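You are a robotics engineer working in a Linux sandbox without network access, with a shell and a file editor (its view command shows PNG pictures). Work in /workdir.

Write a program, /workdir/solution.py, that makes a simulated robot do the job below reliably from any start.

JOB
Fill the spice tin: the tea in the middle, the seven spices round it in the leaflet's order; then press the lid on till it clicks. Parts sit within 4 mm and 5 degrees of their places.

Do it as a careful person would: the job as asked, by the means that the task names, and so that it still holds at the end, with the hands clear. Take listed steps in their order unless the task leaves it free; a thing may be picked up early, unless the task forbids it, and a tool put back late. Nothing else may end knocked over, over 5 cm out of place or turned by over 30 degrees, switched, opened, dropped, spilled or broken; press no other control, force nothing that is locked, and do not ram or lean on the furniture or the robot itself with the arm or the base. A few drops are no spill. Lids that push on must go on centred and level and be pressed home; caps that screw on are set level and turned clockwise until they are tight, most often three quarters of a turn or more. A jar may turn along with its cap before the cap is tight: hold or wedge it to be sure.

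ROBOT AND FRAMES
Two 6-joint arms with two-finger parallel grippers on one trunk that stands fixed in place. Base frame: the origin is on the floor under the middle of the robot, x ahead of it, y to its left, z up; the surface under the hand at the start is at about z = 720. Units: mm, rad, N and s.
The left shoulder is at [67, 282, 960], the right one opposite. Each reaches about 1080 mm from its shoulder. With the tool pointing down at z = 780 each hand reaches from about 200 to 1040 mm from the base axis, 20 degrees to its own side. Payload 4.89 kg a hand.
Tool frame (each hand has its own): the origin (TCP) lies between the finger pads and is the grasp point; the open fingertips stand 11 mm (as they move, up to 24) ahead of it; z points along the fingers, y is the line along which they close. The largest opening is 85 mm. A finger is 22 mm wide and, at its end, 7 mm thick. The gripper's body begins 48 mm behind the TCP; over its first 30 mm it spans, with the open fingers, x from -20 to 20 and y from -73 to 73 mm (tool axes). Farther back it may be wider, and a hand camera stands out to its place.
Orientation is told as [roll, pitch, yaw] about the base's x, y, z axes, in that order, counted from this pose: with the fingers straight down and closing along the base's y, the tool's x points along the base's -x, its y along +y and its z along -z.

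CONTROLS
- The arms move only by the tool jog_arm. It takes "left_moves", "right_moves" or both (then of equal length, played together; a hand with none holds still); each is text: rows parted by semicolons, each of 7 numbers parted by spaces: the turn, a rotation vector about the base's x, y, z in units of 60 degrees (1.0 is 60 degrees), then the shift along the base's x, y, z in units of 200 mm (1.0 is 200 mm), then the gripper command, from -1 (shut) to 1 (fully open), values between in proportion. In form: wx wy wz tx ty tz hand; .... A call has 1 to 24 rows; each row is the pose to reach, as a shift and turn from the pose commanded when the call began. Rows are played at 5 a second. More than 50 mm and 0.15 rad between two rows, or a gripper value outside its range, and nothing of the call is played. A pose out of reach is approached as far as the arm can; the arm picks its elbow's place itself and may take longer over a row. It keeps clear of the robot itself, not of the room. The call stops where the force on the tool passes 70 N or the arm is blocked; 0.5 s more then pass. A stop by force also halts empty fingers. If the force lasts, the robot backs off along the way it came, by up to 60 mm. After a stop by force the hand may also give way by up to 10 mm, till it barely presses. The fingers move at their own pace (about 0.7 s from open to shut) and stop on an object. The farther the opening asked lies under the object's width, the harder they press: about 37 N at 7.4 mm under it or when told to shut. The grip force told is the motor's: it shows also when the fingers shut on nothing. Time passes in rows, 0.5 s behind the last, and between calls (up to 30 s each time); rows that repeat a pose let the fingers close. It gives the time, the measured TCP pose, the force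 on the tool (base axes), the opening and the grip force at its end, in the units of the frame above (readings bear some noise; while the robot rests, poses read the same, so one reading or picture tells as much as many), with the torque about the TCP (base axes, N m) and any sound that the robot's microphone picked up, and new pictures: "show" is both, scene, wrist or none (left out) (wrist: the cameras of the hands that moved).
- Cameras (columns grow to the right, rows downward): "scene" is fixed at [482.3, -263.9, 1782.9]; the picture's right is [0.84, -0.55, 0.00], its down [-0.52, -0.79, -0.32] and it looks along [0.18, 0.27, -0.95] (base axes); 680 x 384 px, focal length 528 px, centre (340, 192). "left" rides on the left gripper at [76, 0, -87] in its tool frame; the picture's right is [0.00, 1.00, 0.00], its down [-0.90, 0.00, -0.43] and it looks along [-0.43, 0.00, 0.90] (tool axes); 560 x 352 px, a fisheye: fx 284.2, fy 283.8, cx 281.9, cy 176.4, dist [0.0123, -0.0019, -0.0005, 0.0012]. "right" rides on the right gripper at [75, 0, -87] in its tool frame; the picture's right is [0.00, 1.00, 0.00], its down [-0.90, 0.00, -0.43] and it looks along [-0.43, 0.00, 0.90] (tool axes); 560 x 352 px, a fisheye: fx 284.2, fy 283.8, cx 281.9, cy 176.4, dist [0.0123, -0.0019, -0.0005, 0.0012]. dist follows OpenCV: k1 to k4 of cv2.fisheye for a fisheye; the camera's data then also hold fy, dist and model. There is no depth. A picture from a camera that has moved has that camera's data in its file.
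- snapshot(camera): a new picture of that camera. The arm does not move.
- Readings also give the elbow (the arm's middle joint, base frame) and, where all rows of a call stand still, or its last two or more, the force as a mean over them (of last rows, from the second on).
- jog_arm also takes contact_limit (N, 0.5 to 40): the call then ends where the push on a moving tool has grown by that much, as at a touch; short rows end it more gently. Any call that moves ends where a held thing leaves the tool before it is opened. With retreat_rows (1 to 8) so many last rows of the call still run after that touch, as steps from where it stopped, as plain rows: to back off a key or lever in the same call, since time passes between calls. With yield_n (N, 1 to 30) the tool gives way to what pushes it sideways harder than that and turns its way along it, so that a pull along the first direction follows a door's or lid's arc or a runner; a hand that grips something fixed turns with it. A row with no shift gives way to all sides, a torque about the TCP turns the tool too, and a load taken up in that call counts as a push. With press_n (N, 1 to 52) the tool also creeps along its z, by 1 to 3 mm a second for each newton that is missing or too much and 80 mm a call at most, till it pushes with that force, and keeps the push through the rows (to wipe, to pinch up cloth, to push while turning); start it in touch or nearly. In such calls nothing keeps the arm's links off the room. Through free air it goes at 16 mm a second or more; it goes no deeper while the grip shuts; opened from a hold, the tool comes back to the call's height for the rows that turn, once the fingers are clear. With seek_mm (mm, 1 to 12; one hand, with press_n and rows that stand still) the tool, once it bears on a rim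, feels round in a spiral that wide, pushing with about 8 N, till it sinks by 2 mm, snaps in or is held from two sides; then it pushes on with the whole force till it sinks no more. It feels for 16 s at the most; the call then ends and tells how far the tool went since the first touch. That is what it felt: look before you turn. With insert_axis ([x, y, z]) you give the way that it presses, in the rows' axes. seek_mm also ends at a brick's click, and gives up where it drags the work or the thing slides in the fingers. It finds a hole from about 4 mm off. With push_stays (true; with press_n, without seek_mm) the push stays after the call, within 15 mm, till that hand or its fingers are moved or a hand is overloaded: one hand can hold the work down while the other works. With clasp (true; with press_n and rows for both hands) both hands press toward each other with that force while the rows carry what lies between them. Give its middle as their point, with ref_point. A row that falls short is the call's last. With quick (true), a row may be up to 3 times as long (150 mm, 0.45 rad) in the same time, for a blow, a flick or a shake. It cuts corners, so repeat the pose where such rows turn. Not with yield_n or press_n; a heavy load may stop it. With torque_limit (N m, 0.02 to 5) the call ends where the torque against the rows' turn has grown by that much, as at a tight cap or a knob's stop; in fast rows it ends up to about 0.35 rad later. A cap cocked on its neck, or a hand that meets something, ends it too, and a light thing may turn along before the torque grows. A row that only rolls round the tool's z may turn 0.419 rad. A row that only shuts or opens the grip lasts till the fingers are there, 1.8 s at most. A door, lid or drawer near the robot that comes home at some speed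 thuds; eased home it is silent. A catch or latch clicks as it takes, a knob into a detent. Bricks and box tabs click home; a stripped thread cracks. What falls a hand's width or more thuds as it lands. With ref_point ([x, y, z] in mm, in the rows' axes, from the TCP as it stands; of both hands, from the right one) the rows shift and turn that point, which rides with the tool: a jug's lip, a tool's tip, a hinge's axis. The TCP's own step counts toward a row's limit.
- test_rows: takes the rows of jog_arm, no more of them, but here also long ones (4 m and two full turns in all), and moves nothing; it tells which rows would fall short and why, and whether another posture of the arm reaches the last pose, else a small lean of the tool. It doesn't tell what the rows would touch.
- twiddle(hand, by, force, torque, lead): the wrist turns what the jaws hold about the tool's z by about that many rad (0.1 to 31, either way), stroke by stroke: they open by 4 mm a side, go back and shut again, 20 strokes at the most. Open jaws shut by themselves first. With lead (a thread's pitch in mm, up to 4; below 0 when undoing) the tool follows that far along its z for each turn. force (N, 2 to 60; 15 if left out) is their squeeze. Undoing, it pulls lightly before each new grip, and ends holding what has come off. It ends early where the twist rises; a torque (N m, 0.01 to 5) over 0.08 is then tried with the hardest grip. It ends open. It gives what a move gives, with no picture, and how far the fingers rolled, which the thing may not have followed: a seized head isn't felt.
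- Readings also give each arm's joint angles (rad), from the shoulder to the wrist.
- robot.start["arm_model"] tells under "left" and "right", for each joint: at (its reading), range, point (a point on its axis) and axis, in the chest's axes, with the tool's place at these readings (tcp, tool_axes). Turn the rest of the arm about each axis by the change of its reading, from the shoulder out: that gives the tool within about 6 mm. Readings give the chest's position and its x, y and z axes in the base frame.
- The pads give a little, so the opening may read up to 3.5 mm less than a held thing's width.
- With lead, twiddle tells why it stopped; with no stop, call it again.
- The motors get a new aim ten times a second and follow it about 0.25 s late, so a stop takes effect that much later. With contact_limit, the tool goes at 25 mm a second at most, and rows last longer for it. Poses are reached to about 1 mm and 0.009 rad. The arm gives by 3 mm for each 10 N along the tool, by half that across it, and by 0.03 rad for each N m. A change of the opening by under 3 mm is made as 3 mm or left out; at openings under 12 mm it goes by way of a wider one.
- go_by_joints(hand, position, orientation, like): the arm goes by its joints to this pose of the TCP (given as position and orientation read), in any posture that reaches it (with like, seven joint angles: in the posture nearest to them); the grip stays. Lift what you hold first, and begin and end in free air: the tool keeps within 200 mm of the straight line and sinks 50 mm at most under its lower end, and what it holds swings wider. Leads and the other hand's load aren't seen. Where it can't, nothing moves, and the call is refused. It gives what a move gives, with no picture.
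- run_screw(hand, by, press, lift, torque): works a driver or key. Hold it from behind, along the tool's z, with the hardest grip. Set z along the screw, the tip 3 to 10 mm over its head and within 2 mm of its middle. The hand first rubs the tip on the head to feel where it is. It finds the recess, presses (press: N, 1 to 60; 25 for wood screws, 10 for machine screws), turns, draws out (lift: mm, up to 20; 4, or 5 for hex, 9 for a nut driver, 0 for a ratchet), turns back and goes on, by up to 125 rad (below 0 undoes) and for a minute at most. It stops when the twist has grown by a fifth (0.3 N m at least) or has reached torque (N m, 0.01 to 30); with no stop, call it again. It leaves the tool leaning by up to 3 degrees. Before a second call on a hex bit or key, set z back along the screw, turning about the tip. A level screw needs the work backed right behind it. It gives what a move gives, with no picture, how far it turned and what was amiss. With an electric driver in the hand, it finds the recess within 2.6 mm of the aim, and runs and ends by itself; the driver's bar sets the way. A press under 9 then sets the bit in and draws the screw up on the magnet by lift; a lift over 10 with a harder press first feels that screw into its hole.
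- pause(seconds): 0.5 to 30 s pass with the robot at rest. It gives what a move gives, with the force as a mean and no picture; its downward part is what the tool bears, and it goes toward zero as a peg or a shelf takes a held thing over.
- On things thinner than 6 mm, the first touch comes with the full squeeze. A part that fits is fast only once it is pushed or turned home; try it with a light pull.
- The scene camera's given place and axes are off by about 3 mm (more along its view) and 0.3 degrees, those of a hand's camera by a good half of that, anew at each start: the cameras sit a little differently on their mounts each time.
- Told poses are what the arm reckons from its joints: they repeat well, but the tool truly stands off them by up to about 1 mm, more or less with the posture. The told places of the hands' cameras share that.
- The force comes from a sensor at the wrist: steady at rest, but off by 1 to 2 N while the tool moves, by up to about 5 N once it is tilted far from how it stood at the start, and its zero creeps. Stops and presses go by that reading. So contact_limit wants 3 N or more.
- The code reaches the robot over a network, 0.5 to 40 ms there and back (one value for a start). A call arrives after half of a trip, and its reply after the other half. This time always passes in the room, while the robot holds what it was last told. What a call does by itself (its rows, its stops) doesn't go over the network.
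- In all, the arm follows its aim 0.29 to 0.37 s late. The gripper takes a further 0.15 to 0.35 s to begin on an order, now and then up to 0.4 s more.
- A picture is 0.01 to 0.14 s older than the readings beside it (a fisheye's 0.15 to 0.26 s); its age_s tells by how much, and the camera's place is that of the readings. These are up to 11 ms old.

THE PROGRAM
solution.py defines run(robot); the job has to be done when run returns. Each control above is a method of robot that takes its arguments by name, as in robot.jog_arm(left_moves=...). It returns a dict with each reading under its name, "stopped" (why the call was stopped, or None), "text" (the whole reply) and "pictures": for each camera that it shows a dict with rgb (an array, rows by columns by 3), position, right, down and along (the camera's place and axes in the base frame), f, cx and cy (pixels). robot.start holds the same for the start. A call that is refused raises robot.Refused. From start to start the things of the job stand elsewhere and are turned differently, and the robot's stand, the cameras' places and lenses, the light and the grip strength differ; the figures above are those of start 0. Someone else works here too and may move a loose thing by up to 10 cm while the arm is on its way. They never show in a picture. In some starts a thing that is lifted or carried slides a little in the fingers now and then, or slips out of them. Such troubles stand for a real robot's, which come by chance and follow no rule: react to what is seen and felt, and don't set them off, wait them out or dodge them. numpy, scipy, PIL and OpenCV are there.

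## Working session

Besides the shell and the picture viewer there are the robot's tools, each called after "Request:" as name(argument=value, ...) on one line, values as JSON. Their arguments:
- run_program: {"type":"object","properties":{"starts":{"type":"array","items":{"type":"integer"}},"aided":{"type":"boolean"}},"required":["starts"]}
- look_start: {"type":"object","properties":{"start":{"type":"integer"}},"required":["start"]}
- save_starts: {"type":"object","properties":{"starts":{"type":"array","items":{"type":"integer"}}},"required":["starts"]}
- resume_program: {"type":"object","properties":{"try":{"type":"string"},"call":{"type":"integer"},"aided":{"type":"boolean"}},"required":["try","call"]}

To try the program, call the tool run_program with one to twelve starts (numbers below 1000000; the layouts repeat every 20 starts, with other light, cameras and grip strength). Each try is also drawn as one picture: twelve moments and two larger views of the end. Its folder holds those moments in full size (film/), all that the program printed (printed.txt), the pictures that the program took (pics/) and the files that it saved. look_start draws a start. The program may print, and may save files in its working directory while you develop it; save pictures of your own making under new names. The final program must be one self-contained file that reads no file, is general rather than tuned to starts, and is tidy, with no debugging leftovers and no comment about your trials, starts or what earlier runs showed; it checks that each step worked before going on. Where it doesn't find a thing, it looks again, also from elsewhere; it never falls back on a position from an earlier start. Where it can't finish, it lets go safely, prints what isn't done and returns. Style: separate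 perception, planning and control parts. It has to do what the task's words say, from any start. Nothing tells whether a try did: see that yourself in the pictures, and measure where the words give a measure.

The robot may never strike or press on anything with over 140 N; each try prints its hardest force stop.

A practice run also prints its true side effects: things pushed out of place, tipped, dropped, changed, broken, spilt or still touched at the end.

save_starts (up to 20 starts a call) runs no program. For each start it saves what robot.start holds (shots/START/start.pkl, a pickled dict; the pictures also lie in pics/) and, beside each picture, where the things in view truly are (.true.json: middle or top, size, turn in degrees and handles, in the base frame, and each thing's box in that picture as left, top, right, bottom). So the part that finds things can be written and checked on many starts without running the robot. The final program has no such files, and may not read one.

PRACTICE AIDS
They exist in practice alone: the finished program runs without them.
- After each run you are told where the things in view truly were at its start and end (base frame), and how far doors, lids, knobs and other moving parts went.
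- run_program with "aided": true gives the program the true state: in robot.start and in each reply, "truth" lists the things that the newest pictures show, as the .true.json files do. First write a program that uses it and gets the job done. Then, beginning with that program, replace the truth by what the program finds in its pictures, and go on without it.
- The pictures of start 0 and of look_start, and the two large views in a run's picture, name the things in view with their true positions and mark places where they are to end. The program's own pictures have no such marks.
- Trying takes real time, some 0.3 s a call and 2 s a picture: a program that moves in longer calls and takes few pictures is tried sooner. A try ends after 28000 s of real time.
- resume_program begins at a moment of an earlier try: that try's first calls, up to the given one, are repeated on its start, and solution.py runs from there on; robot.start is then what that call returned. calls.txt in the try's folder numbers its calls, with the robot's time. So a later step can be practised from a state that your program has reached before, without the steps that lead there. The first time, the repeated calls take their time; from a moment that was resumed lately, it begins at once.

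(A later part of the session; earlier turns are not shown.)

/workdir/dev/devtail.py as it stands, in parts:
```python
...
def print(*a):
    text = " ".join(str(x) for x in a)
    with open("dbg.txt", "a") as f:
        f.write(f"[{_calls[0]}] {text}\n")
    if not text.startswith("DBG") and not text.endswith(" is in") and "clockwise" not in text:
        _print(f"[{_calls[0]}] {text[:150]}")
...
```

Request:
run_program(starts=[100,101,102,103,104,105,106,107,108,109])

```text
start 100: the program ran to its end; ended at 316 s after 158 calls; force stops 0; side effects: none; picture: runs/032_start100/film.png
truly, at the start (base frame, mm): spice tin middle [728.0, 16.0, 743.0], turned 137.0 degrees; turmeric pot middle [493.0, 192.0, 745.0], turned -46.0 degrees; cardamom pot middle [587.0, 94.0, 745.0], turned 4.0 degrees; saffron pot middle [506.0, 63.0, 745.0], turned 54.0 degrees; ginger pot middle [412.0, 161.0, 745.0], turned 104.0 degrees; pepper pot middle [459.0, 112.0, 745.0], turned 154.0 degrees; rose petal pot middle [446.0, 241.0, 745.0], turned -156.0 degrees; cinnamon pot middle [540.0, 143.0, 745.0], turned -106.0 degrees; tea leaf pot middle [787.0, -212.0, 745.0], turned -48.0 degrees; window lid middle [899.0, -300.0, 744.0], turned -38.0 degrees; mug middle [642.0, 395.0, 844.0], turned -83.0 degrees; mug middle [588.0, 351.0, 844.0], turned -69.0 degrees; tea cup middle [701.0, 462.0, 836.0], turned -52.0 degrees; tea cup middle [759.0, 510.0, 836.0], turned -47.0 degrees; serving tray middle [636.0, 495.0, 820.0], turned -45.0 degrees; mixture packet middle [610.0, 568.0, 828.0], turned -137.0 degrees
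truly, at the end (base frame, mm): spice tin middle [728.0, 16.0, 743.0], turned 137.0 degrees; turmeric pot middle [685.0, -21.0, 743.0], turned -45.0 degrees; cardamom pot middle [729.0, -41.0, 743.0], turned 43.0 degrees; saffron pot middle [773.0, -18.0, 743.0], turned -19.0 degrees; ginger pot middle [783.0, 31.0, 743.0], turned 79.0 degrees; pepper pot middle [751.0, 68.0, 743.0], turned 177.0 degrees; rose petal pot middle [702.0, 67.0, 743.0], turned -80.0 degrees; cinnamon pot middle [672.0, 27.0, 743.0], turned -152.0 degrees; tea leaf pot middle [728.0, 16.0, 743.0], turned -43.0 degrees; window lid middle [728.0, 16.0, 775.0], turned -39.0 degrees; spice tin leaflet middle [912.0, 164.0, 853.0], turned -49.0 degrees; spice tray middle [488.0, 140.0, 729.0], turned -46.0 degrees; mug middle [588.0, 351.0, 844.0], turned -69.0 degrees; mug middle [642.0, 395.0, 844.0], turned -83.0 degrees; lid tray middle [866.0, -274.0, 729.0], turned -38.0 degrees
the leaflet's order, clockwise: ginger, saffron, cardamom, turmeric, cinnamon, rose, pepper
setback: the arm was stopped (stopped in row 1 (right hand): the held thing left the tool)
the tea is not where it was; looking for it
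the tea is in
the ginger is in
the saffron is in
the cardamom is in
the turmeric is in
the cinnamon is in
the rose is in
the pepper is in
setback: the arm was stopped (stopped in row 5 (right hand): the held thing left the tool)
done: the tin is filled and its lid has clicked home

start 101: the program ran to its end; ended at 282 s after 135 calls; force stops 0; side effects: none; picture: runs/032_start101/film.png
truly, at the start (base frame, mm): spice tin middle [844.0, 41.0, 743.0], turned -142.0 degrees; turmeric pot middle [608.0, 260.0, 745.0], turned -47.0 degrees; cardamom pot middle [700.0, 160.0, 745.0], turned 3.0 degrees; saffron pot middle [618.0, 131.0, 745.0], turned 53.0 degrees; ginger pot middle [526.0, 231.0, 745.0], turned 103.0 degrees; pepper pot middle [572.0, 181.0, 745.0], turned 153.0 degrees; rose petal pot middle [562.0, 310.0, 745.0], turned -157.0 degrees; cinnamon pot middle [654.0, 210.0, 745.0], turned -107.0 degrees; tea leaf pot middle [954.0, -134.0, 745.0], turned -63.0 degrees; window lid middle [1039.0, -247.0, 744.0], turned -53.0 degrees; mug middle [729.0, 422.0, 844.0], turned -69.0 degrees; paper napkin middle [655.0, 512.0, 812.0], its own corners [[559.0, 511.0, 837.0], [653.0, 414.0, 834.0], [759.0, 520.0, 808.0], [663.0, 616.0, 808.0]], 100% lying open; paper napkin middle [655.0, 513.0, 810.0], its own corners [[558.0, 512.0, 835.0], [653.0, 414.0, 832.0], [758.0, 520.0, 807.0], [662.0, 616.0, 807.0]], 98% lying open; paper napkin middle [655.0, 512.0, 809.0], its own corners [[558.0, 511.0, 833.0], [653.0, 413.0, 831.0], [759.0, 520.0, 806.0], [663.0, 616.0, 806.0]], 100% lying open; paper napkin middle [655.0, 512.0, 808.0], its own corners [[558.0, 511.0, 832.0], [652.0, 414.0, 829.0], [758.0, 521.0, 805.0],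 [662.0, 616.0, 805.0]], 97% lying open; mug middle [783.0, 465.0, 844.0], turned -83.0 degrees
truly, at the end (base frame, mm): spice tin middle [845.0, 42.0, 743.0], turned -142.0 degrees; turmeric pot middle [804.0, 1.0, 743.0], turned -54.0 degrees; cardamom pot middle [851.0, -15.0, 743.0], turned 44.0 degrees; saffron pot middle [893.0, 11.0, 743.0], turned 4.0 degrees; ginger pot middle [898.0, 60.0, 743.0], turned 87.0 degrees; pepper pot middle [864.0, 94.0, 743.0], turned 158.0 degrees; rose petal pot middle [815.0, 90.0, 743.0], turned -103.0 degrees; cinnamon pot middle [789.0, 48.0, 743.0], turned -154.0 degrees; tea leaf pot middle [845.0, 41.0, 743.0], turned -53.0 degrees; window lid middle [845.0, 41.0, 776.0], turned -38.0 degrees; spice tin leaflet middle [1021.0, 202.0, 853.0], turned -45.0 degrees; spice tray middle [601.0, 208.0, 729.0], turned -47.0 degrees; lid tray middle [1014.0, -214.0, 729.0], turned -53.0 degrees
the leaflet's order, clockwise: ginger, saffron, cardamom, turmeric, cinnamon, rose, pepper
the tea is in
the ginger is in
the saffron is in
the cardamom is in
the turmeric is in
the cinnamon is in
the rose is in
the pepper is in
done: the tin is filled and its lid has clicked home

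start 102: the program ran to its end; ended at 268 s after 134 calls; force stops 0; side effects: none; picture: runs/032_start102/film.png
truly, at the start (base frame, mm): spice tin middle [652.0, -67.0, 743.0], turned 35.0 degrees; turmeric pot middle [439.0, 152.0, 745.0], turned -46.0 degrees; cardamom pot middle [534.0, 55.0, 745.0], turned 4.0 degrees; saffron pot middle [453.0, 23.0, 745.0], turned 54.0 degrees; ginger pot middle [358.0, 120.0, 745.0], turned 104.0 degrees; pepper pot middle [406.0, 72.0, 745.0], turned 154.0 degrees; rose petal pot middle [392.0, 200.0, 745.0], turned -156.0 degrees; cinnamon pot middle [487.0, 103.0, 745.0], turned -106.0 degrees; tea leaf pot middle [754.0, -233.0, 745.0], turned -54.0 degrees; window lid middle [857.0, -331.0, 744.0], turned -44.0 degrees; mug middle [606.0, 359.0, 844.0], turned -83.0 degrees; tea cup middle [665.0, 427.0, 836.0], turned -52.0 degrees; tea cup middle [724.0, 474.0, 836.0], turned -47.0 degrees; mug middle [553.0, 316.0, 844.0], turned -69.0 degrees; serving tray middle [601.0, 460.0, 820.0], turned -45.0 degrees; low stool middle [612.0, 479.0, 760.0], turned -52.0 degrees
truly, at the end (base frame, mm): spice tin middle [653.0, -67.0, 743.0], turned 35.0 degrees; turmeric pot middle [608.0, -103.0, 743.0], turned -43.0 degrees; cardamom pot middle [653.0, -124.0, 743.0], turned 50.0 degrees; saffron pot middle [697.0, -102.0, 743.0], turned -17.0 degrees; ginger pot middle [708.0, -55.0, 743.0], turned 79.0 degrees; pepper pot middle [677.0, -16.0, 743.0], turned 170.0 degrees; rose petal pot middle [628.0, -16.0, 743.0], turned -82.0 degrees; cinnamon pot middle [597.0, -54.0, 743.0], turned -146.0 degrees; tea leaf pot middle [653.0, -67.0, 743.0], turned -54.0 degrees; window lid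 middle [653.0, -68.0, 776.0], turned -44.0 degrees; spice tin leaflet middle [853.0, 105.0, 853.0], turned -51.0 degrees; spice tray middle [434.0, 100.0, 729.0], turned -46.0 degrees; lid tray middle [827.0, -302.0, 729.0], turned -44.0 degrees; peanut packet middle [629.0, 573.0, 848.0], turned -46.0 degrees; mug middle [553.0, 316.0, 844.0], turned -69.0 degrees; mixture packet middle [574.0, 533.0, 828.0], turned -137.0 degrees
the leaflet's order, clockwise: ginger, saffron, cardamom, turmeric, cinnamon, rose, pepper
the tea is in
the ginger is in
the saffron is in
the cardamom is in
the turmeric is in
the cinnamon is in
the rose is in
the pepper is in
done: the tin is filled and its lid has clicked home

start 103: the program ran to its end; ended at 276 s after 134 calls; force stops 0; side effects: none; picture: runs/032_start103/film.png
truly, at the start (base frame, mm): spice tin middle [665.0, -47.0, 743.0], turned -48.0 degrees; turmeric pot middle [458.0, 186.0, 745.0], turned -32.0 degrees; cardamom pot middle [573.0, 113.0, 745.0], turned 18.0 degrees; saffron pot middle [502.0, 64.0, 745.0], turned 68.0 degrees; ginger pot middle [386.0, 136.0, 745.0], turned 118.0 degrees; pepper pot middle [444.0, 100.0, 745.0], turned 168.0 degrees; rose petal pot middle [400.0, 222.0, 745.0], turned -142.0 degrees; cinnamon pot middle [515.0, 150.0, 745.0], turned -92.0 degrees; tea leaf pot middle [797.0, -197.0, 745.0], turned -53.0 degrees; window lid middle [902.0, -293.0, 744.0], turned -43.0 degrees; mug middle [642.0, 395.0, 844.0], turned -83.0 degrees; mug middle [588.0, 351.0, 844.0], turned -69.0 degrees; tea cup middle [701.0, 462.0, 836.0], turned -52.0 degrees; tea cup middle [759.0, 510.0, 836.0], turned -47.0 degrees; serving tray middle [636.0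, 495.0, 820.0], turned -45.0 degrees; paper napkin middle [514.0, 441.0, 812.0], its own corners [[417.0, 441.0, 837.0], [512.0, 343.0, 834.0], [618.0, 449.0, 808.0], [521.0, 545.0, 808.0]], 100% lying open
truly, at the end (base frame, mm): spice tin middle [665.0, -46.0, 743.0], turned -48.0 degrees; turmeric pot middle [624.0, -86.0, 743.0], turned -36.0 degrees; cardamom pot middle [671.0, -102.0, 743.0], turned 63.0 degrees; saffron pot middle [713.0, -76.0, 743.0], turned 1.0 degrees; ginger pot middle [719.0, -28.0, 743.0], turned 93.0 degrees; pepper pot middle [684.0, 7.0, 743.0], turned -178.0 degrees; rose petal pot middle [635.0, 2.0, 743.0], turned -74.0 degrees; cinnamon pot middle [608.0, -40.0, 743.0], turned -136.0 degrees; tea leaf pot middle [665.0, -47.0, 743.0], turned -53.0 degrees; window lid middle [665.0, -46.0, 775.0], turned -43.0 degrees; spice tin leaflet middle [884.0, 148.0, 853.0], turned -45.0 degrees; spice tray middle [465.0, 134.0, 729.0], turned -32.0 degrees; lid tray middle [871.0, -265.0, 729.0], turned -43.0 degrees
the leaflet's order, clockwise: ginger, saffron, cardamom, turmeric, cinnamon, rose, pepper
the tea is in
the ginger is in
the saffron is in
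the cardamom is in
the turmeric is in
the cinnamon is in
the rose is in
the pepper is in
done: the tin is filled and its lid has clicked home

start 104: the program ran to its end; ended at 270 s after 132 calls; force stops 0; side effects: none; picture: runs/032_start104/film.png
truly, at the start (base frame, mm): spice tin middle [688.0, -116.0, 743.0], turned 39.0 degrees; turmeric pot middle [523.0, 146.0, 745.0], turned -45.0 degrees; cardamom pot middle [619.0, 50.0, 745.0], turned 5.0 degrees; saffron pot middle [539.0, 18.0, 745.0], turned 55.0 degrees; ginger pot middle [442.0, 114.0, 745.0], turned 105.0 degrees; pepper pot middle [490.0, 66.0, 745.0], turned 155.0 degrees; rose petal pot middle [475.0, 194.0, 745.0], turned -155.0 degrees; cinnamon pot middle [571.0, 98.0, 745.0], turned -105.0 degrees; tea leaf pot middle [830.0, -241.0, 745.0], turned -60.0 degrees; window lid middle [923.0, -349.0, 744.0], turned -50.0 degrees; mug middle [623.0, 316.0, 844.0], turned -69.0 degrees; mug middle [677.0, 359.0, 844.0], turned -83.0 degrees; paper napkin middle [549.0, 406.0, 812.0], its own corners [[453.0, 405.0, 837.0], [547.0, 307.0, 834.0], [653.0, 414.0, 808.0], [557.0, 510.0, 808.0]], 100% lying open; paper napkin middle [549.0, 406.0, 810.0], its own corners [[452.0, 406.0, 835.0], [546.0, 308.0, 832.0], [652.0, 414.0, 807.0], [556.0, 510.0, 807.0]], 98% lying open; paper napkin middle [549.0, 406.0, 809.0], its own corners [[452.0, 405.0, 833.0], [547.0, 307.0, 831.0], [653.0, 414.0, 806.0], [557.0, 510.0, 806.0]], 100% lying open; paper napkin middle [548.0, 406.0, 808.0], its own corners [[452.0, 405.0, 832.0], [546.0, 308.0, 829.0], [652.0, 415.0, 805.0], [556.0, 510.0, 805.0]], 97% lying open
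truly, at the end (base frame, mm): spice tin middle [688.0, -116.0, 743.0], turned 39.0 degrees; turmeric pot middle [648.0, -155.0, 743.0], turned -45.0 degrees; cardamom pot middle [693.0, -173.0, 743.0], turned 44.0 degrees; saffron pot middle [736.0, -147.0, 743.0], turned -18.0 degrees; ginger pot middle [742.0, -98.0, 743.0], turned 80.0 degrees; pepper pot middle [708.0, -63.0, 743.0], turned 176.0 degrees; rose petal pot middle [660.0, -67.0, 743.0], turned -86.0 degrees; cinnamon pot middle [632.0, -108.0, 743.0], turned -155.0 degrees; tea leaf pot middle [689.0, -117.0, 743.0], turned -59.0 degrees; window lid middle [689.0, -116.0, 776.0], turned -50.0 degrees; spice tin leaflet middle [921.0, 101.0, 853.0], turned -46.0 degrees; spice tray middle [519.0, 94.0, 729.0], turned -45.0 degrees; lid tray middle [895.0, -317.0, 729.0], turned -50.0 degrees
the leaflet's order, clockwise: ginger, saffron, cardamom, turmeric, cinnamon, rose, pepper
the tea is in
the ginger is in
the saffron is in
the cardamom is in
the turmeric is in
the cinnamon is in
the rose is in
the pepper is in
done: the tin is filled and its lid has clicked home

start 105: the program ran to its end; ended at 269 s after 134 calls; force stops 0; side effects: none; picture: runs/032_start105/film.png
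truly, at the start (base frame, mm): spice tin middle [786.0, -32.0, 743.0], turned -69.0 degrees; turmeric pot middle [555.0, 207.0, 745.0], turned -47.0 degrees; cardamom pot middle [647.0, 108.0, 745.0], turned 3.0 degrees; saffron pot middle [566.0, 78.0, 745.0], turned 53.0 degrees; ginger pot middle [473.0, 178.0, 745.0], turned 103.0 degrees; pepper pot middle [519.0, 128.0, 745.0], turned 153.0 degrees; rose petal pot middle [509.0, 257.0, 745.0], turned -157.0 degrees; cinnamon pot middle [601.0, 158.0, 745.0], turned -107.0 degrees; tea leaf pot middle [860.0, -234.0, 745.0], turned -53.0 degrees; window lid middle [964.0, -331.0, 744.0], turned -43.0 degrees; mug middle [659.0, 351.0, 844.0], turned -69.0 degrees; paper napkin middle [585.0, 441.0, 812.0], its own corners [[488.0, 441.0, 837.0], [582.0, 343.0, 834.0], [688.0, 449.0, 808.0], [592.0, 545.0, 808.0]], 100% lying open; paper napkin middle [584.0, 442.0, 810.0], its own corners [[488.0, 441.0, 835.0], [582.0, 343.0, 832.0], [688.0, 450.0, 807.0], [591.0, 546.0, 807.0]], 98% lying open; paper napkin middle [584.0, 441.0, 809.0], its own corners [[488.0, 440.0, 833.0], [582.0, 343.0, 831.0], [688.0, 449.0, 806.0], [592.0, 545.0, 806.0]], 100% lying open; paper napkin middle [584.0, 442.0, 808.0], its own corners [[487.0, 440.0, 832.0], [582.0, 343.0, 829.0], [688.0, 450.0, 805.0], [591.0, 546.0, 805.0]], 97% lying open; mug middle [712.0, 395.0, 844.0], turned -83.0 degrees
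truly, at the end (base frame, mm): spice tin middle [787.0, -32.0, 743.0], turned -69.0 degrees; turmeric pot middle [744.0, -69.0, 743.0], turned -47.0 degrees; cardamom pot middle [789.0, -89.0, 743.0], turned 47.0 degrees; saffron pot middle [832.0, -65.0, 743.0], turned -20.0 degrees; ginger pot middle [841.0, -16.0, 743.0], turned 78.0 degrees; pepper pot middle [809.0, 21.0, 743.0], turned 172.0 degrees; rose petal pot middle [759.0, 18.0, 743.0], turned -87.0 degrees; cinnamon pot middle [731.0, -22.0, 743.0], turned -150.0 degrees; tea leaf pot middle [787.0, -32.0, 743.0], turned -53.0 degrees; window lid middle [787.0, -32.0, 776.0], turned -43.0 degrees; spice tin leaflet middle [953.0, 137.0, 853.0], turned -49.0 degrees; spice tray middle [549.0, 155.0, 729.0], turned -47.0 degrees; lid tray middle [933.0, -303.0, 729.0], turned -43.0 degrees
the leaflet's order, clockwise: ginger, saffron, cardamom, turmeric, cinnamon, rose, pepper
the tea is in
the ginger is in
the saffron is in
the cardamom is in
the turmeric is in
the cinnamon is in
the rose is in
the pepper is in
done: the tin is filled and its lid has clicked home

start 106: the program ran to its end; ended at 279 s after 138 calls; force stops 0; side effects: none; picture: runs/032_start106/film.png
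truly, at the start (base frame, mm): spice tin middle [724.0, 38.0, 743.0], turned -142.0 degrees; turmeric pot middle [480.0, 279.0, 745.0], turned -45.0 degrees; cardamom pot middle [576.0, 183.0, 745.0], turned 5.0 degrees; saffron pot middle [496.0, 150.0, 745.0], turned 55.0 degrees; ginger pot middle [399.0, 246.0, 745.0], turned 105.0 degrees; pepper pot middle [448.0, 198.0, 745.0], turned 155.0 degrees; rose petal pot middle [432.0, 327.0, 745.0], turned -155.0 degrees; cinnamon pot middle [528.0, 231.0, 745.0], turned -105.0 degrees; tea leaf pot middle [799.0, -152.0, 745.0], turned -49.0 degrees; window lid middle [909.0, -242.0, 744.0], turned -39.0 degrees; mug middle [588.0, 422.0, 844.0], turned -69.0 degrees; mug middle [642.0, 465.0, 844.0], turned -83.0 degrees; tea cup middle [701.0, 533.0, 836.0], turned -52.0 degrees; serving tray middle [636.0, 566.0, 820.0], turned -45.0 degrees; paper napkin middle [514.0, 512.0, 812.0], its own corners [[417.0, 511.0, 837.0], [512.0, 414.0, 834.0], [618.0, 520.0, 808.0], [521.0, 616.0, 808.0]], 100% lying open; tea cup middle [759.0, 580.0, 836.0], turned -47.0 degrees
truly, at the end (base frame, mm): spice tin middle [724.0, 38.0, 743.0], turned -142.0 degrees; turmeric pot middle [684.0, -2.0, 743.0], turned -45.0 degrees; cardamom pot middle [730.0, -18.0, 743.0], turned 45.0 degrees; saffron pot middle [771.0, 8.0, 743.0], turned -17.0 degrees; ginger pot middle [778.0, 56.0, 743.0], turned 80.0 degrees; pepper pot middle [743.0, 91.0, 743.0], turned 172.0 degrees; rose petal pot middle [694.0, 86.0, 743.0], turned -84.0 degrees; cinnamon pot middle [667.0, 44.0, 743.0], turned -150.0 degrees; tea leaf pot middle [724.0, 38.0, 743.0], turned -49.0 degrees; window lid middle [724.0, 38.0, 775.0], turned -39.0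 degrees; spice tin leaflet middle [884.0, 219.0, 853.0], turned -45.0 degrees; lid tray middle [876.0, -215.0, 729.0], turned -39.0 degrees; spice tray middle [476.0, 227.0, 729.0], turned -45.0 degrees; mug middle [588.0, 422.0, 844.0], turned -69.0 degrees; paper napkin middle [514.0, 512.0, 812.0], its own corners [[417.0, 511.0, 837.0], [512.0, 414.0, 834.0], [618.0, 520.0, 808.0], [521.0, 616.0, 808.0]], 100% lying open; paper napkin middle [513.0, 513.0, 810.0], its own corners [[417.0, 512.0, 835.0], [511.0, 414.0, 832.0], [617.0, 520.0, 807.0], [521.0, 616.0, 807.0]], 98% lying open
the leaflet's order, clockwise: ginger, saffron, cardamom, turmeric, cinnamon, rose, pepper
the tea is in
the ginger is in
the saffron is in
the cardamom is in
the turmeric is in
the cinnamon is in
the rose is not where it was; looking for it
the rose is in
the pepper is in
done: the tin is filled and its lid has clicked home

start 107: the program ran to its end; ended at 270 s after 134 calls; force stops 0; side effects: none; picture: runs/032_start107/film.png
truly, at the start (base frame, mm): spice tin middle [850.0, -37.0, 743.0], turned -121.0 degrees; turmeric pot middle [653.0, 227.0, 745.0], turned -44.0 degrees; cardamom pot middle [751.0, 133.0, 745.0], turned 6.0 degrees; saffron pot middle [671.0, 99.0, 745.0], turned 56.0 degrees; ginger pot middle [573.0, 193.0, 745.0], turned 106.0 degrees; pepper pot middle [622.0, 146.0, 745.0], turned 156.0 degrees; rose petal pot middle [604.0, 275.0, 745.0], turned -154.0 degrees; cinnamon pot middle [702.0, 180.0, 745.0], turned -104.0 degrees; tea leaf pot middle [1000.0, -174.0, 745.0], turned -61.0 degrees; window lid middle [1089.0, -285.0, 744.0], turned -51.0 degrees; mug middle [765.0, 387.0, 844.0], turned -69.0 degrees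; paper napkin middle [690.0, 477.0, 812.0], its own corners [[594.0, 476.0, 837.0], [688.0, 378.0, 834.0], [794.0, 485.0, 808.0], [698.0, 581.0, 808.0]], 100% lying open; paper napkin middle [690.0, 477.0, 810.0], its own corners [[593.0, 477.0, 835.0], [688.0, 379.0, 832.0], [794.0, 485.0, 807.0], [697.0, 581.0, 807.0]], 98% lying open; paper napkin middle [690.0, 477.0, 809.0], its own corners [[594.0, 476.0, 833.0], [688.0, 378.0, 831.0], [794.0, 485.0, 806.0], [698.0, 581.0, 806.0]], 100% lying open; spice tray middle [650.0, 175.0, 729.0], turned -44.0 degrees; mug middle [818.0, 430.0, 844.0], turned -83.0 degrees
truly, at the end (base frame, mm): spice tin middle [850.0, -37.0, 743.0], turned -121.0 degrees; turmeric pot middle [808.0, -74.0, 743.0], turned -40.0 degrees; cardamom pot middle [853.0, -93.0, 743.0], turned 59.0 degrees; saffron pot middle [897.0, -70.0, 743.0], turned -15.0 degrees; ginger pot middle [905.0, -21.0, 743.0], turned 81.0 degrees; pepper pot middle [873.0, 15.0, 743.0], turned 173.0 degrees; rose petal pot middle [824.0, 14.0, 743.0], turned -83.0 degrees; cinnamon pot middle [795.0, -27.0, 743.0], turned -149.0 degrees; tea leaf pot middle [850.0, -37.0, 743.0], turned -46.0 degrees; window lid middle [850.0, -37.0, 776.0], turned -26.0 degrees; spice tin leaflet middle [1082.0, 192.0, 853.0], turned -48.0 degrees; spice tray middle [650.0, 175.0, 729.0], turned -44.0 degrees; lid tray middle [1062.0, -252.0, 729.0], turned -51.0 degrees
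the leaflet's order, clockwise: ginger, saffron, cardamom, turmeric, cinnamon, rose, pepper
the tea is in
the ginger is in
the saffron is in
the cardamom is in
the turmeric is in
the cinnamon is in
the rose is in
the pepper is in
done: the tin is filled and its lid has clicked home

start 108: the program ran to its end; ended at 270 s after 134 calls; force stops 0; side effects: none; picture: runs/032_start108/film.png
truly, at the start (base frame, mm): spice tin middle [770.0, -56.0, 743.0], turned -54.0 degrees; turmeric pot middle [508.0, 166.0, 745.0], turned -40.0 degrees; cardamom pot middle [613.0, 79.0, 745.0], turned 10.0 degrees; saffron pot middle [535.0, 39.0, 745.0], turned 60.0 degrees; ginger pot middle [431.0, 126.0, 745.0], turned 110.0 degrees; pepper pot middle [483.0, 82.0, 745.0], turned 160.0 degrees; rose petal pot middle [456.0, 209.0, 745.0], turned -150.0 degrees; cinnamon pot middle [560.0, 122.0, 745.0], turned -100.0 degrees; tea leaf pot middle [862.0, -248.0, 745.0], turned -56.0 degrees; window lid middle [961.0, -350.0, 744.0], turned -46.0 degrees; mug middle [623.0, 316.0, 844.0], turned -69.0 degrees; mug middle [677.0, 359.0, 844.0], turned -83.0 degrees; paper napkin middle [549.0, 406.0, 812.0], its own corners [[453.0, 405.0, 837.0], [547.0, 307.0, 834.0], [653.0, 414.0, 808.0], [557.0, 510.0, 808.0]], 100% lying open; paper napkin middle [549.0, 406.0, 810.0], its own corners [[452.0, 406.0, 835.0], [546.0, 308.0, 832.0], [652.0, 414.0, 807.0], [556.0, 510.0, 807.0]], 98% lying open; paper napkin middle [549.0, 406.0, 809.0], its own corners [[452.0, 405.0, 833.0], [547.0, 307.0, 831.0], [653.0, 414.0, 806.0], [557.0, 510.0, 806.0]], 100% lying open; paper napkin middle [548.0, 406.0, 808.0], its own corners [[452.0, 405.0,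 832.0], [546.0, 308.0, 829.0], [652.0, 415.0, 805.0], [556.0, 510.0, 805.0]], 97% lying open
truly, at the end (base frame, mm): spice tin middle [770.0, -56.0, 743.0], turned -54.0 degrees; turmeric pot middle [730.0, -96.0, 743.0], turned -37.0 degrees; cardamom pot middle [776.0, -113.0, 743.0], turned 56.0 degrees; saffron pot middle [818.0, -86.0, 743.0], turned -10.0 degrees; ginger pot middle [824.0, -37.0, 743.0], turned 85.0 degrees; pepper pot middle [789.0, -2.0, 743.0], turned -177.0 degrees; rose petal pot middle [740.0, -9.0, 743.0], turned -74.0 degrees; cinnamon pot middle [713.0, -51.0, 743.0], turned -145.0 degrees; tea leaf pot middle [770.0, -57.0, 743.0], turned -55.0 degrees; window lid middle [770.0, -56.0, 775.0], turned -46.0 degrees; spice tin leaflet middle [919.0, 113.0, 853.0], turned -45.0 degrees; lid tray middle [932.0, -320.0, 729.0], turned -46.0 degrees; spice tray middle [509.0, 113.0, 729.0], turned -40.0 degrees; mug middle [623.0, 316.0, 844.0], turned -69.0 degrees
the leaflet's order, clockwise: ginger, saffron, cardamom, turmeric, cinnamon, rose, pepper
the tea is in
the ginger is in
the saffron is in
the cardamom is in
the turmeric is in
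the cinnamon is in
the rose is in
the pepper is in
done: the tin is filled and its lid has clicked home

start 109: the program ran to its end; ended at 274 s after 134 calls; force stops 0; side effects: none; picture: runs/032_start109/film.png
truly, at the start (base frame, mm): spice tin middle [717.0, -19.0, 743.0], turned 39.0 degrees; turmeric pot middle [561.0, 252.0, 745.0], turned -48.0 degrees; cardamom pot middle [652.0, 150.0, 745.0], turned 2.0 degrees; saffron pot middle [569.0, 123.0, 745.0], turned 52.0 degrees; ginger pot middle [479.0, 224.0, 745.0], turned 102.0 degrees; pepper pot middle [524.0, 174.0, 745.0], turned 152.0 degrees; rose petal pot middle [516.0, 303.0, 745.0], turned -158.0 degrees; cinnamon pot middle [607.0, 201.0, 745.0], turned -108.0 degrees; tea leaf pot middle [868.0, -158.0, 745.0], turned -52.0 degrees; window lid middle [975.0, -253.0, 744.0], turned -42.0 degrees; mug middle [659.0, 422.0, 844.0], turned -69.0 degrees; mug middle [712.0, 465.0, 844.0], turned -83.0 degrees; paper napkin middle [585.0, 512.0, 812.0], its own corners [[488.0, 511.0, 837.0], [582.0, 414.0, 834.0], [688.0, 520.0, 808.0], [592.0, 616.0, 808.0]], 100% lying open; paper napkin middle [584.0, 513.0, 810.0], its own corners [[488.0, 512.0, 835.0], [582.0, 414.0, 832.0], [688.0, 520.0, 807.0], [591.0, 616.0, 807.0]], 98% lying open; paper napkin middle [584.0, 512.0, 808.0], its own corners [[487.0, 511.0, 832.0], [582.0, 414.0, 829.0], [688.0, 521.0, 805.0], [591.0, 616.0, 805.0]], 97% lying open; tea cup middle [772.0, 533.0, 836.0], turned -52.0 degrees
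truly, at the end (base frame, mm): spice tin middle [718.0, -19.0, 743.0], turned 39.0 degrees; turmeric pot middle [679.0, -61.0, 743.0], turned -52.0 degrees; cardamom pot middle [726.0, -76.0, 743.0], turned 45.0 degrees; saffron pot middle [766.0, -48.0, 743.0], turned -15.0 degrees; ginger pot middle [771.0, 0.0, 743.0], turned 77.0 degrees; pepper pot middle [736.0, 35.0, 743.0], turned 171.0 degrees; rose petal pot middle [687.0, 27.0, 743.0], turned -91.0 degrees; cinnamon pot middle [661.0, -14.0, 743.0], turned -147.0 degrees; tea leaf pot middle [718.0, -20.0, 743.0], turned -52.0 degrees; window lid middle [718.0, -20.0, 776.0], turned -42.0 degrees; spice tray middle [554.0, 200.0, 729.0], turned -48.0 degrees; lid tray middle [943.0, -225.0, 729.0], turned -42.0 degrees; spice tin leaflet middle [998.0, 255.0, 853.0], turned -44.0 degrees
the leaflet's order, clockwise: ginger, saffron, cardamom, turmeric, cinnamon, rose, pepper
the tea is in
the ginger is in
the saffron is in
the cardamom is in
the turmeric is in
the cinnamon is in
the rose is in
the pepper is in
done: the tin is filled and its lid has clicked home
```

```bash
cd /workdir; ls runs/032_start100; cat > dev/score.py <<'E'
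import sys,numpy as np
# per line: start, leaflet turn, tin, turmeric, cardamom, saffron, ginger, pepper, rose, cinnamon, tea, lid (x y each), lid z
names='turmeric cardamom saffron ginger pepper rose cinnamon'.split(); order='ginger saffron cardamom turmeric cinnamon rose pepper'.split()
for l in sys.stdin:
    v=[float(x) for x in l.split()]; s,turn=v[:2]; P=np.array(v[2:22]).reshape(-1,2); z=P[:,0]+1j*P[:,1]; z=z-z[0]
    facing=np.radians(turn+90)
    e=[abs(z[1+i]-56.3*np.exp(1j*(facing-(order.index(n)+0.5)*2*np.pi/7))) for i,n in enumerate(names)]
    a=[np.degrees(np.angle(z[1+i]/np.exp(1j*(facing-(order.index(n)+0.5)*2*np.pi/7)))) for i,n in enumerate(names)]
    print(int(s),'worst spice',round(max(e),1),'mm',round(max(np.abs(a)),1),'deg; tea',round(abs(z[8]),1),'lid',round(abs(z[9]),1),'lid z',v[22])
E
python3 dev/score.py <<'E'
100 -49 728 16 685 -21 729 -41 773 -18 783 31 751 68 702 67 672 27 728 16 728 16 775
101 -45 845 42 804 1 851 -15 893 11 898 60 864 94 815 90 789 48 845 41 845 41 776
102 -51 653 -67 608 -103 653 -124 697 -102 708 -55 677 -16 628 -16 597 -54 653 -67 653 -68 776
103 -45 665 -46 624 -86 671 -102 713 -76 719 -28 684 7 635 2 608 -40 665 -47 665 -46 775
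104 -46 688 -116 648 -155 693 -173 736 -147 742 -98 708 -63 660 -67 632 -108 689 -117 689 -116 776
105 -49 787 -32 744 -69 789 -89 832 -65 841 -16 809 21 759 18 731 -22 787 -32 787 -32 776
106 -45 724 38 684 -2 730 -18 771 8 778 56 743 91 694 86 667 44 724 38 724 38 775
107 -48 850 -37 808 -74 853 -93 897 -70 905 -21 873 15 824 14 795 -27 850 -37 850 -37 776
108 -45 770 -56 730 -96 776 -113 818 -86 824 -37 789 -2 740 -9 713 -51 770 -57 770 -56 775
109 -44 718 -19 679 -61 726 -76 766 -48 771 0 736 35 687 27 661 -14 718 -20 718 -20 776
E
```

```text
calls.txt
film
film.png
pics
printed.txt
solution.py
100 worst spice 1.6 mm 1.4 deg; tea 0.0 lid 0.0 lid z 775.0
101 worst spice 1.7 mm 0.8 deg; tea 1.0 lid 1.0 lid z 776.0
102 worst spice 1.4 mm 1.0 deg; tea 0.0 lid 1.0 lid z 776.0
103 worst spice 1.2 mm 0.9 deg; tea 1.0 lid 0.0 lid z 775.0
104 worst spice 1.4 mm 1.4 deg; tea 1.4 lid 1.0 lid z 776.0
105 worst spice 1.5 mm 1.2 deg; tea 0.0 lid 0.0 lid z 776.0
106 worst spice 1.1 mm 0.9 deg; tea 0.0 lid 0.0 lid z 775.0
107 worst spice 2.3 mm 2.1 deg; tea 0.0 lid 0.0 lid z 776.0
108 worst spice 1.7 mm 1.4 deg; tea 1.0 lid 0.0 lid z 775.0
109 worst spice 1.5 mm 1.1 deg; tea 1.0 lid 1.0 lid z 776.0
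```

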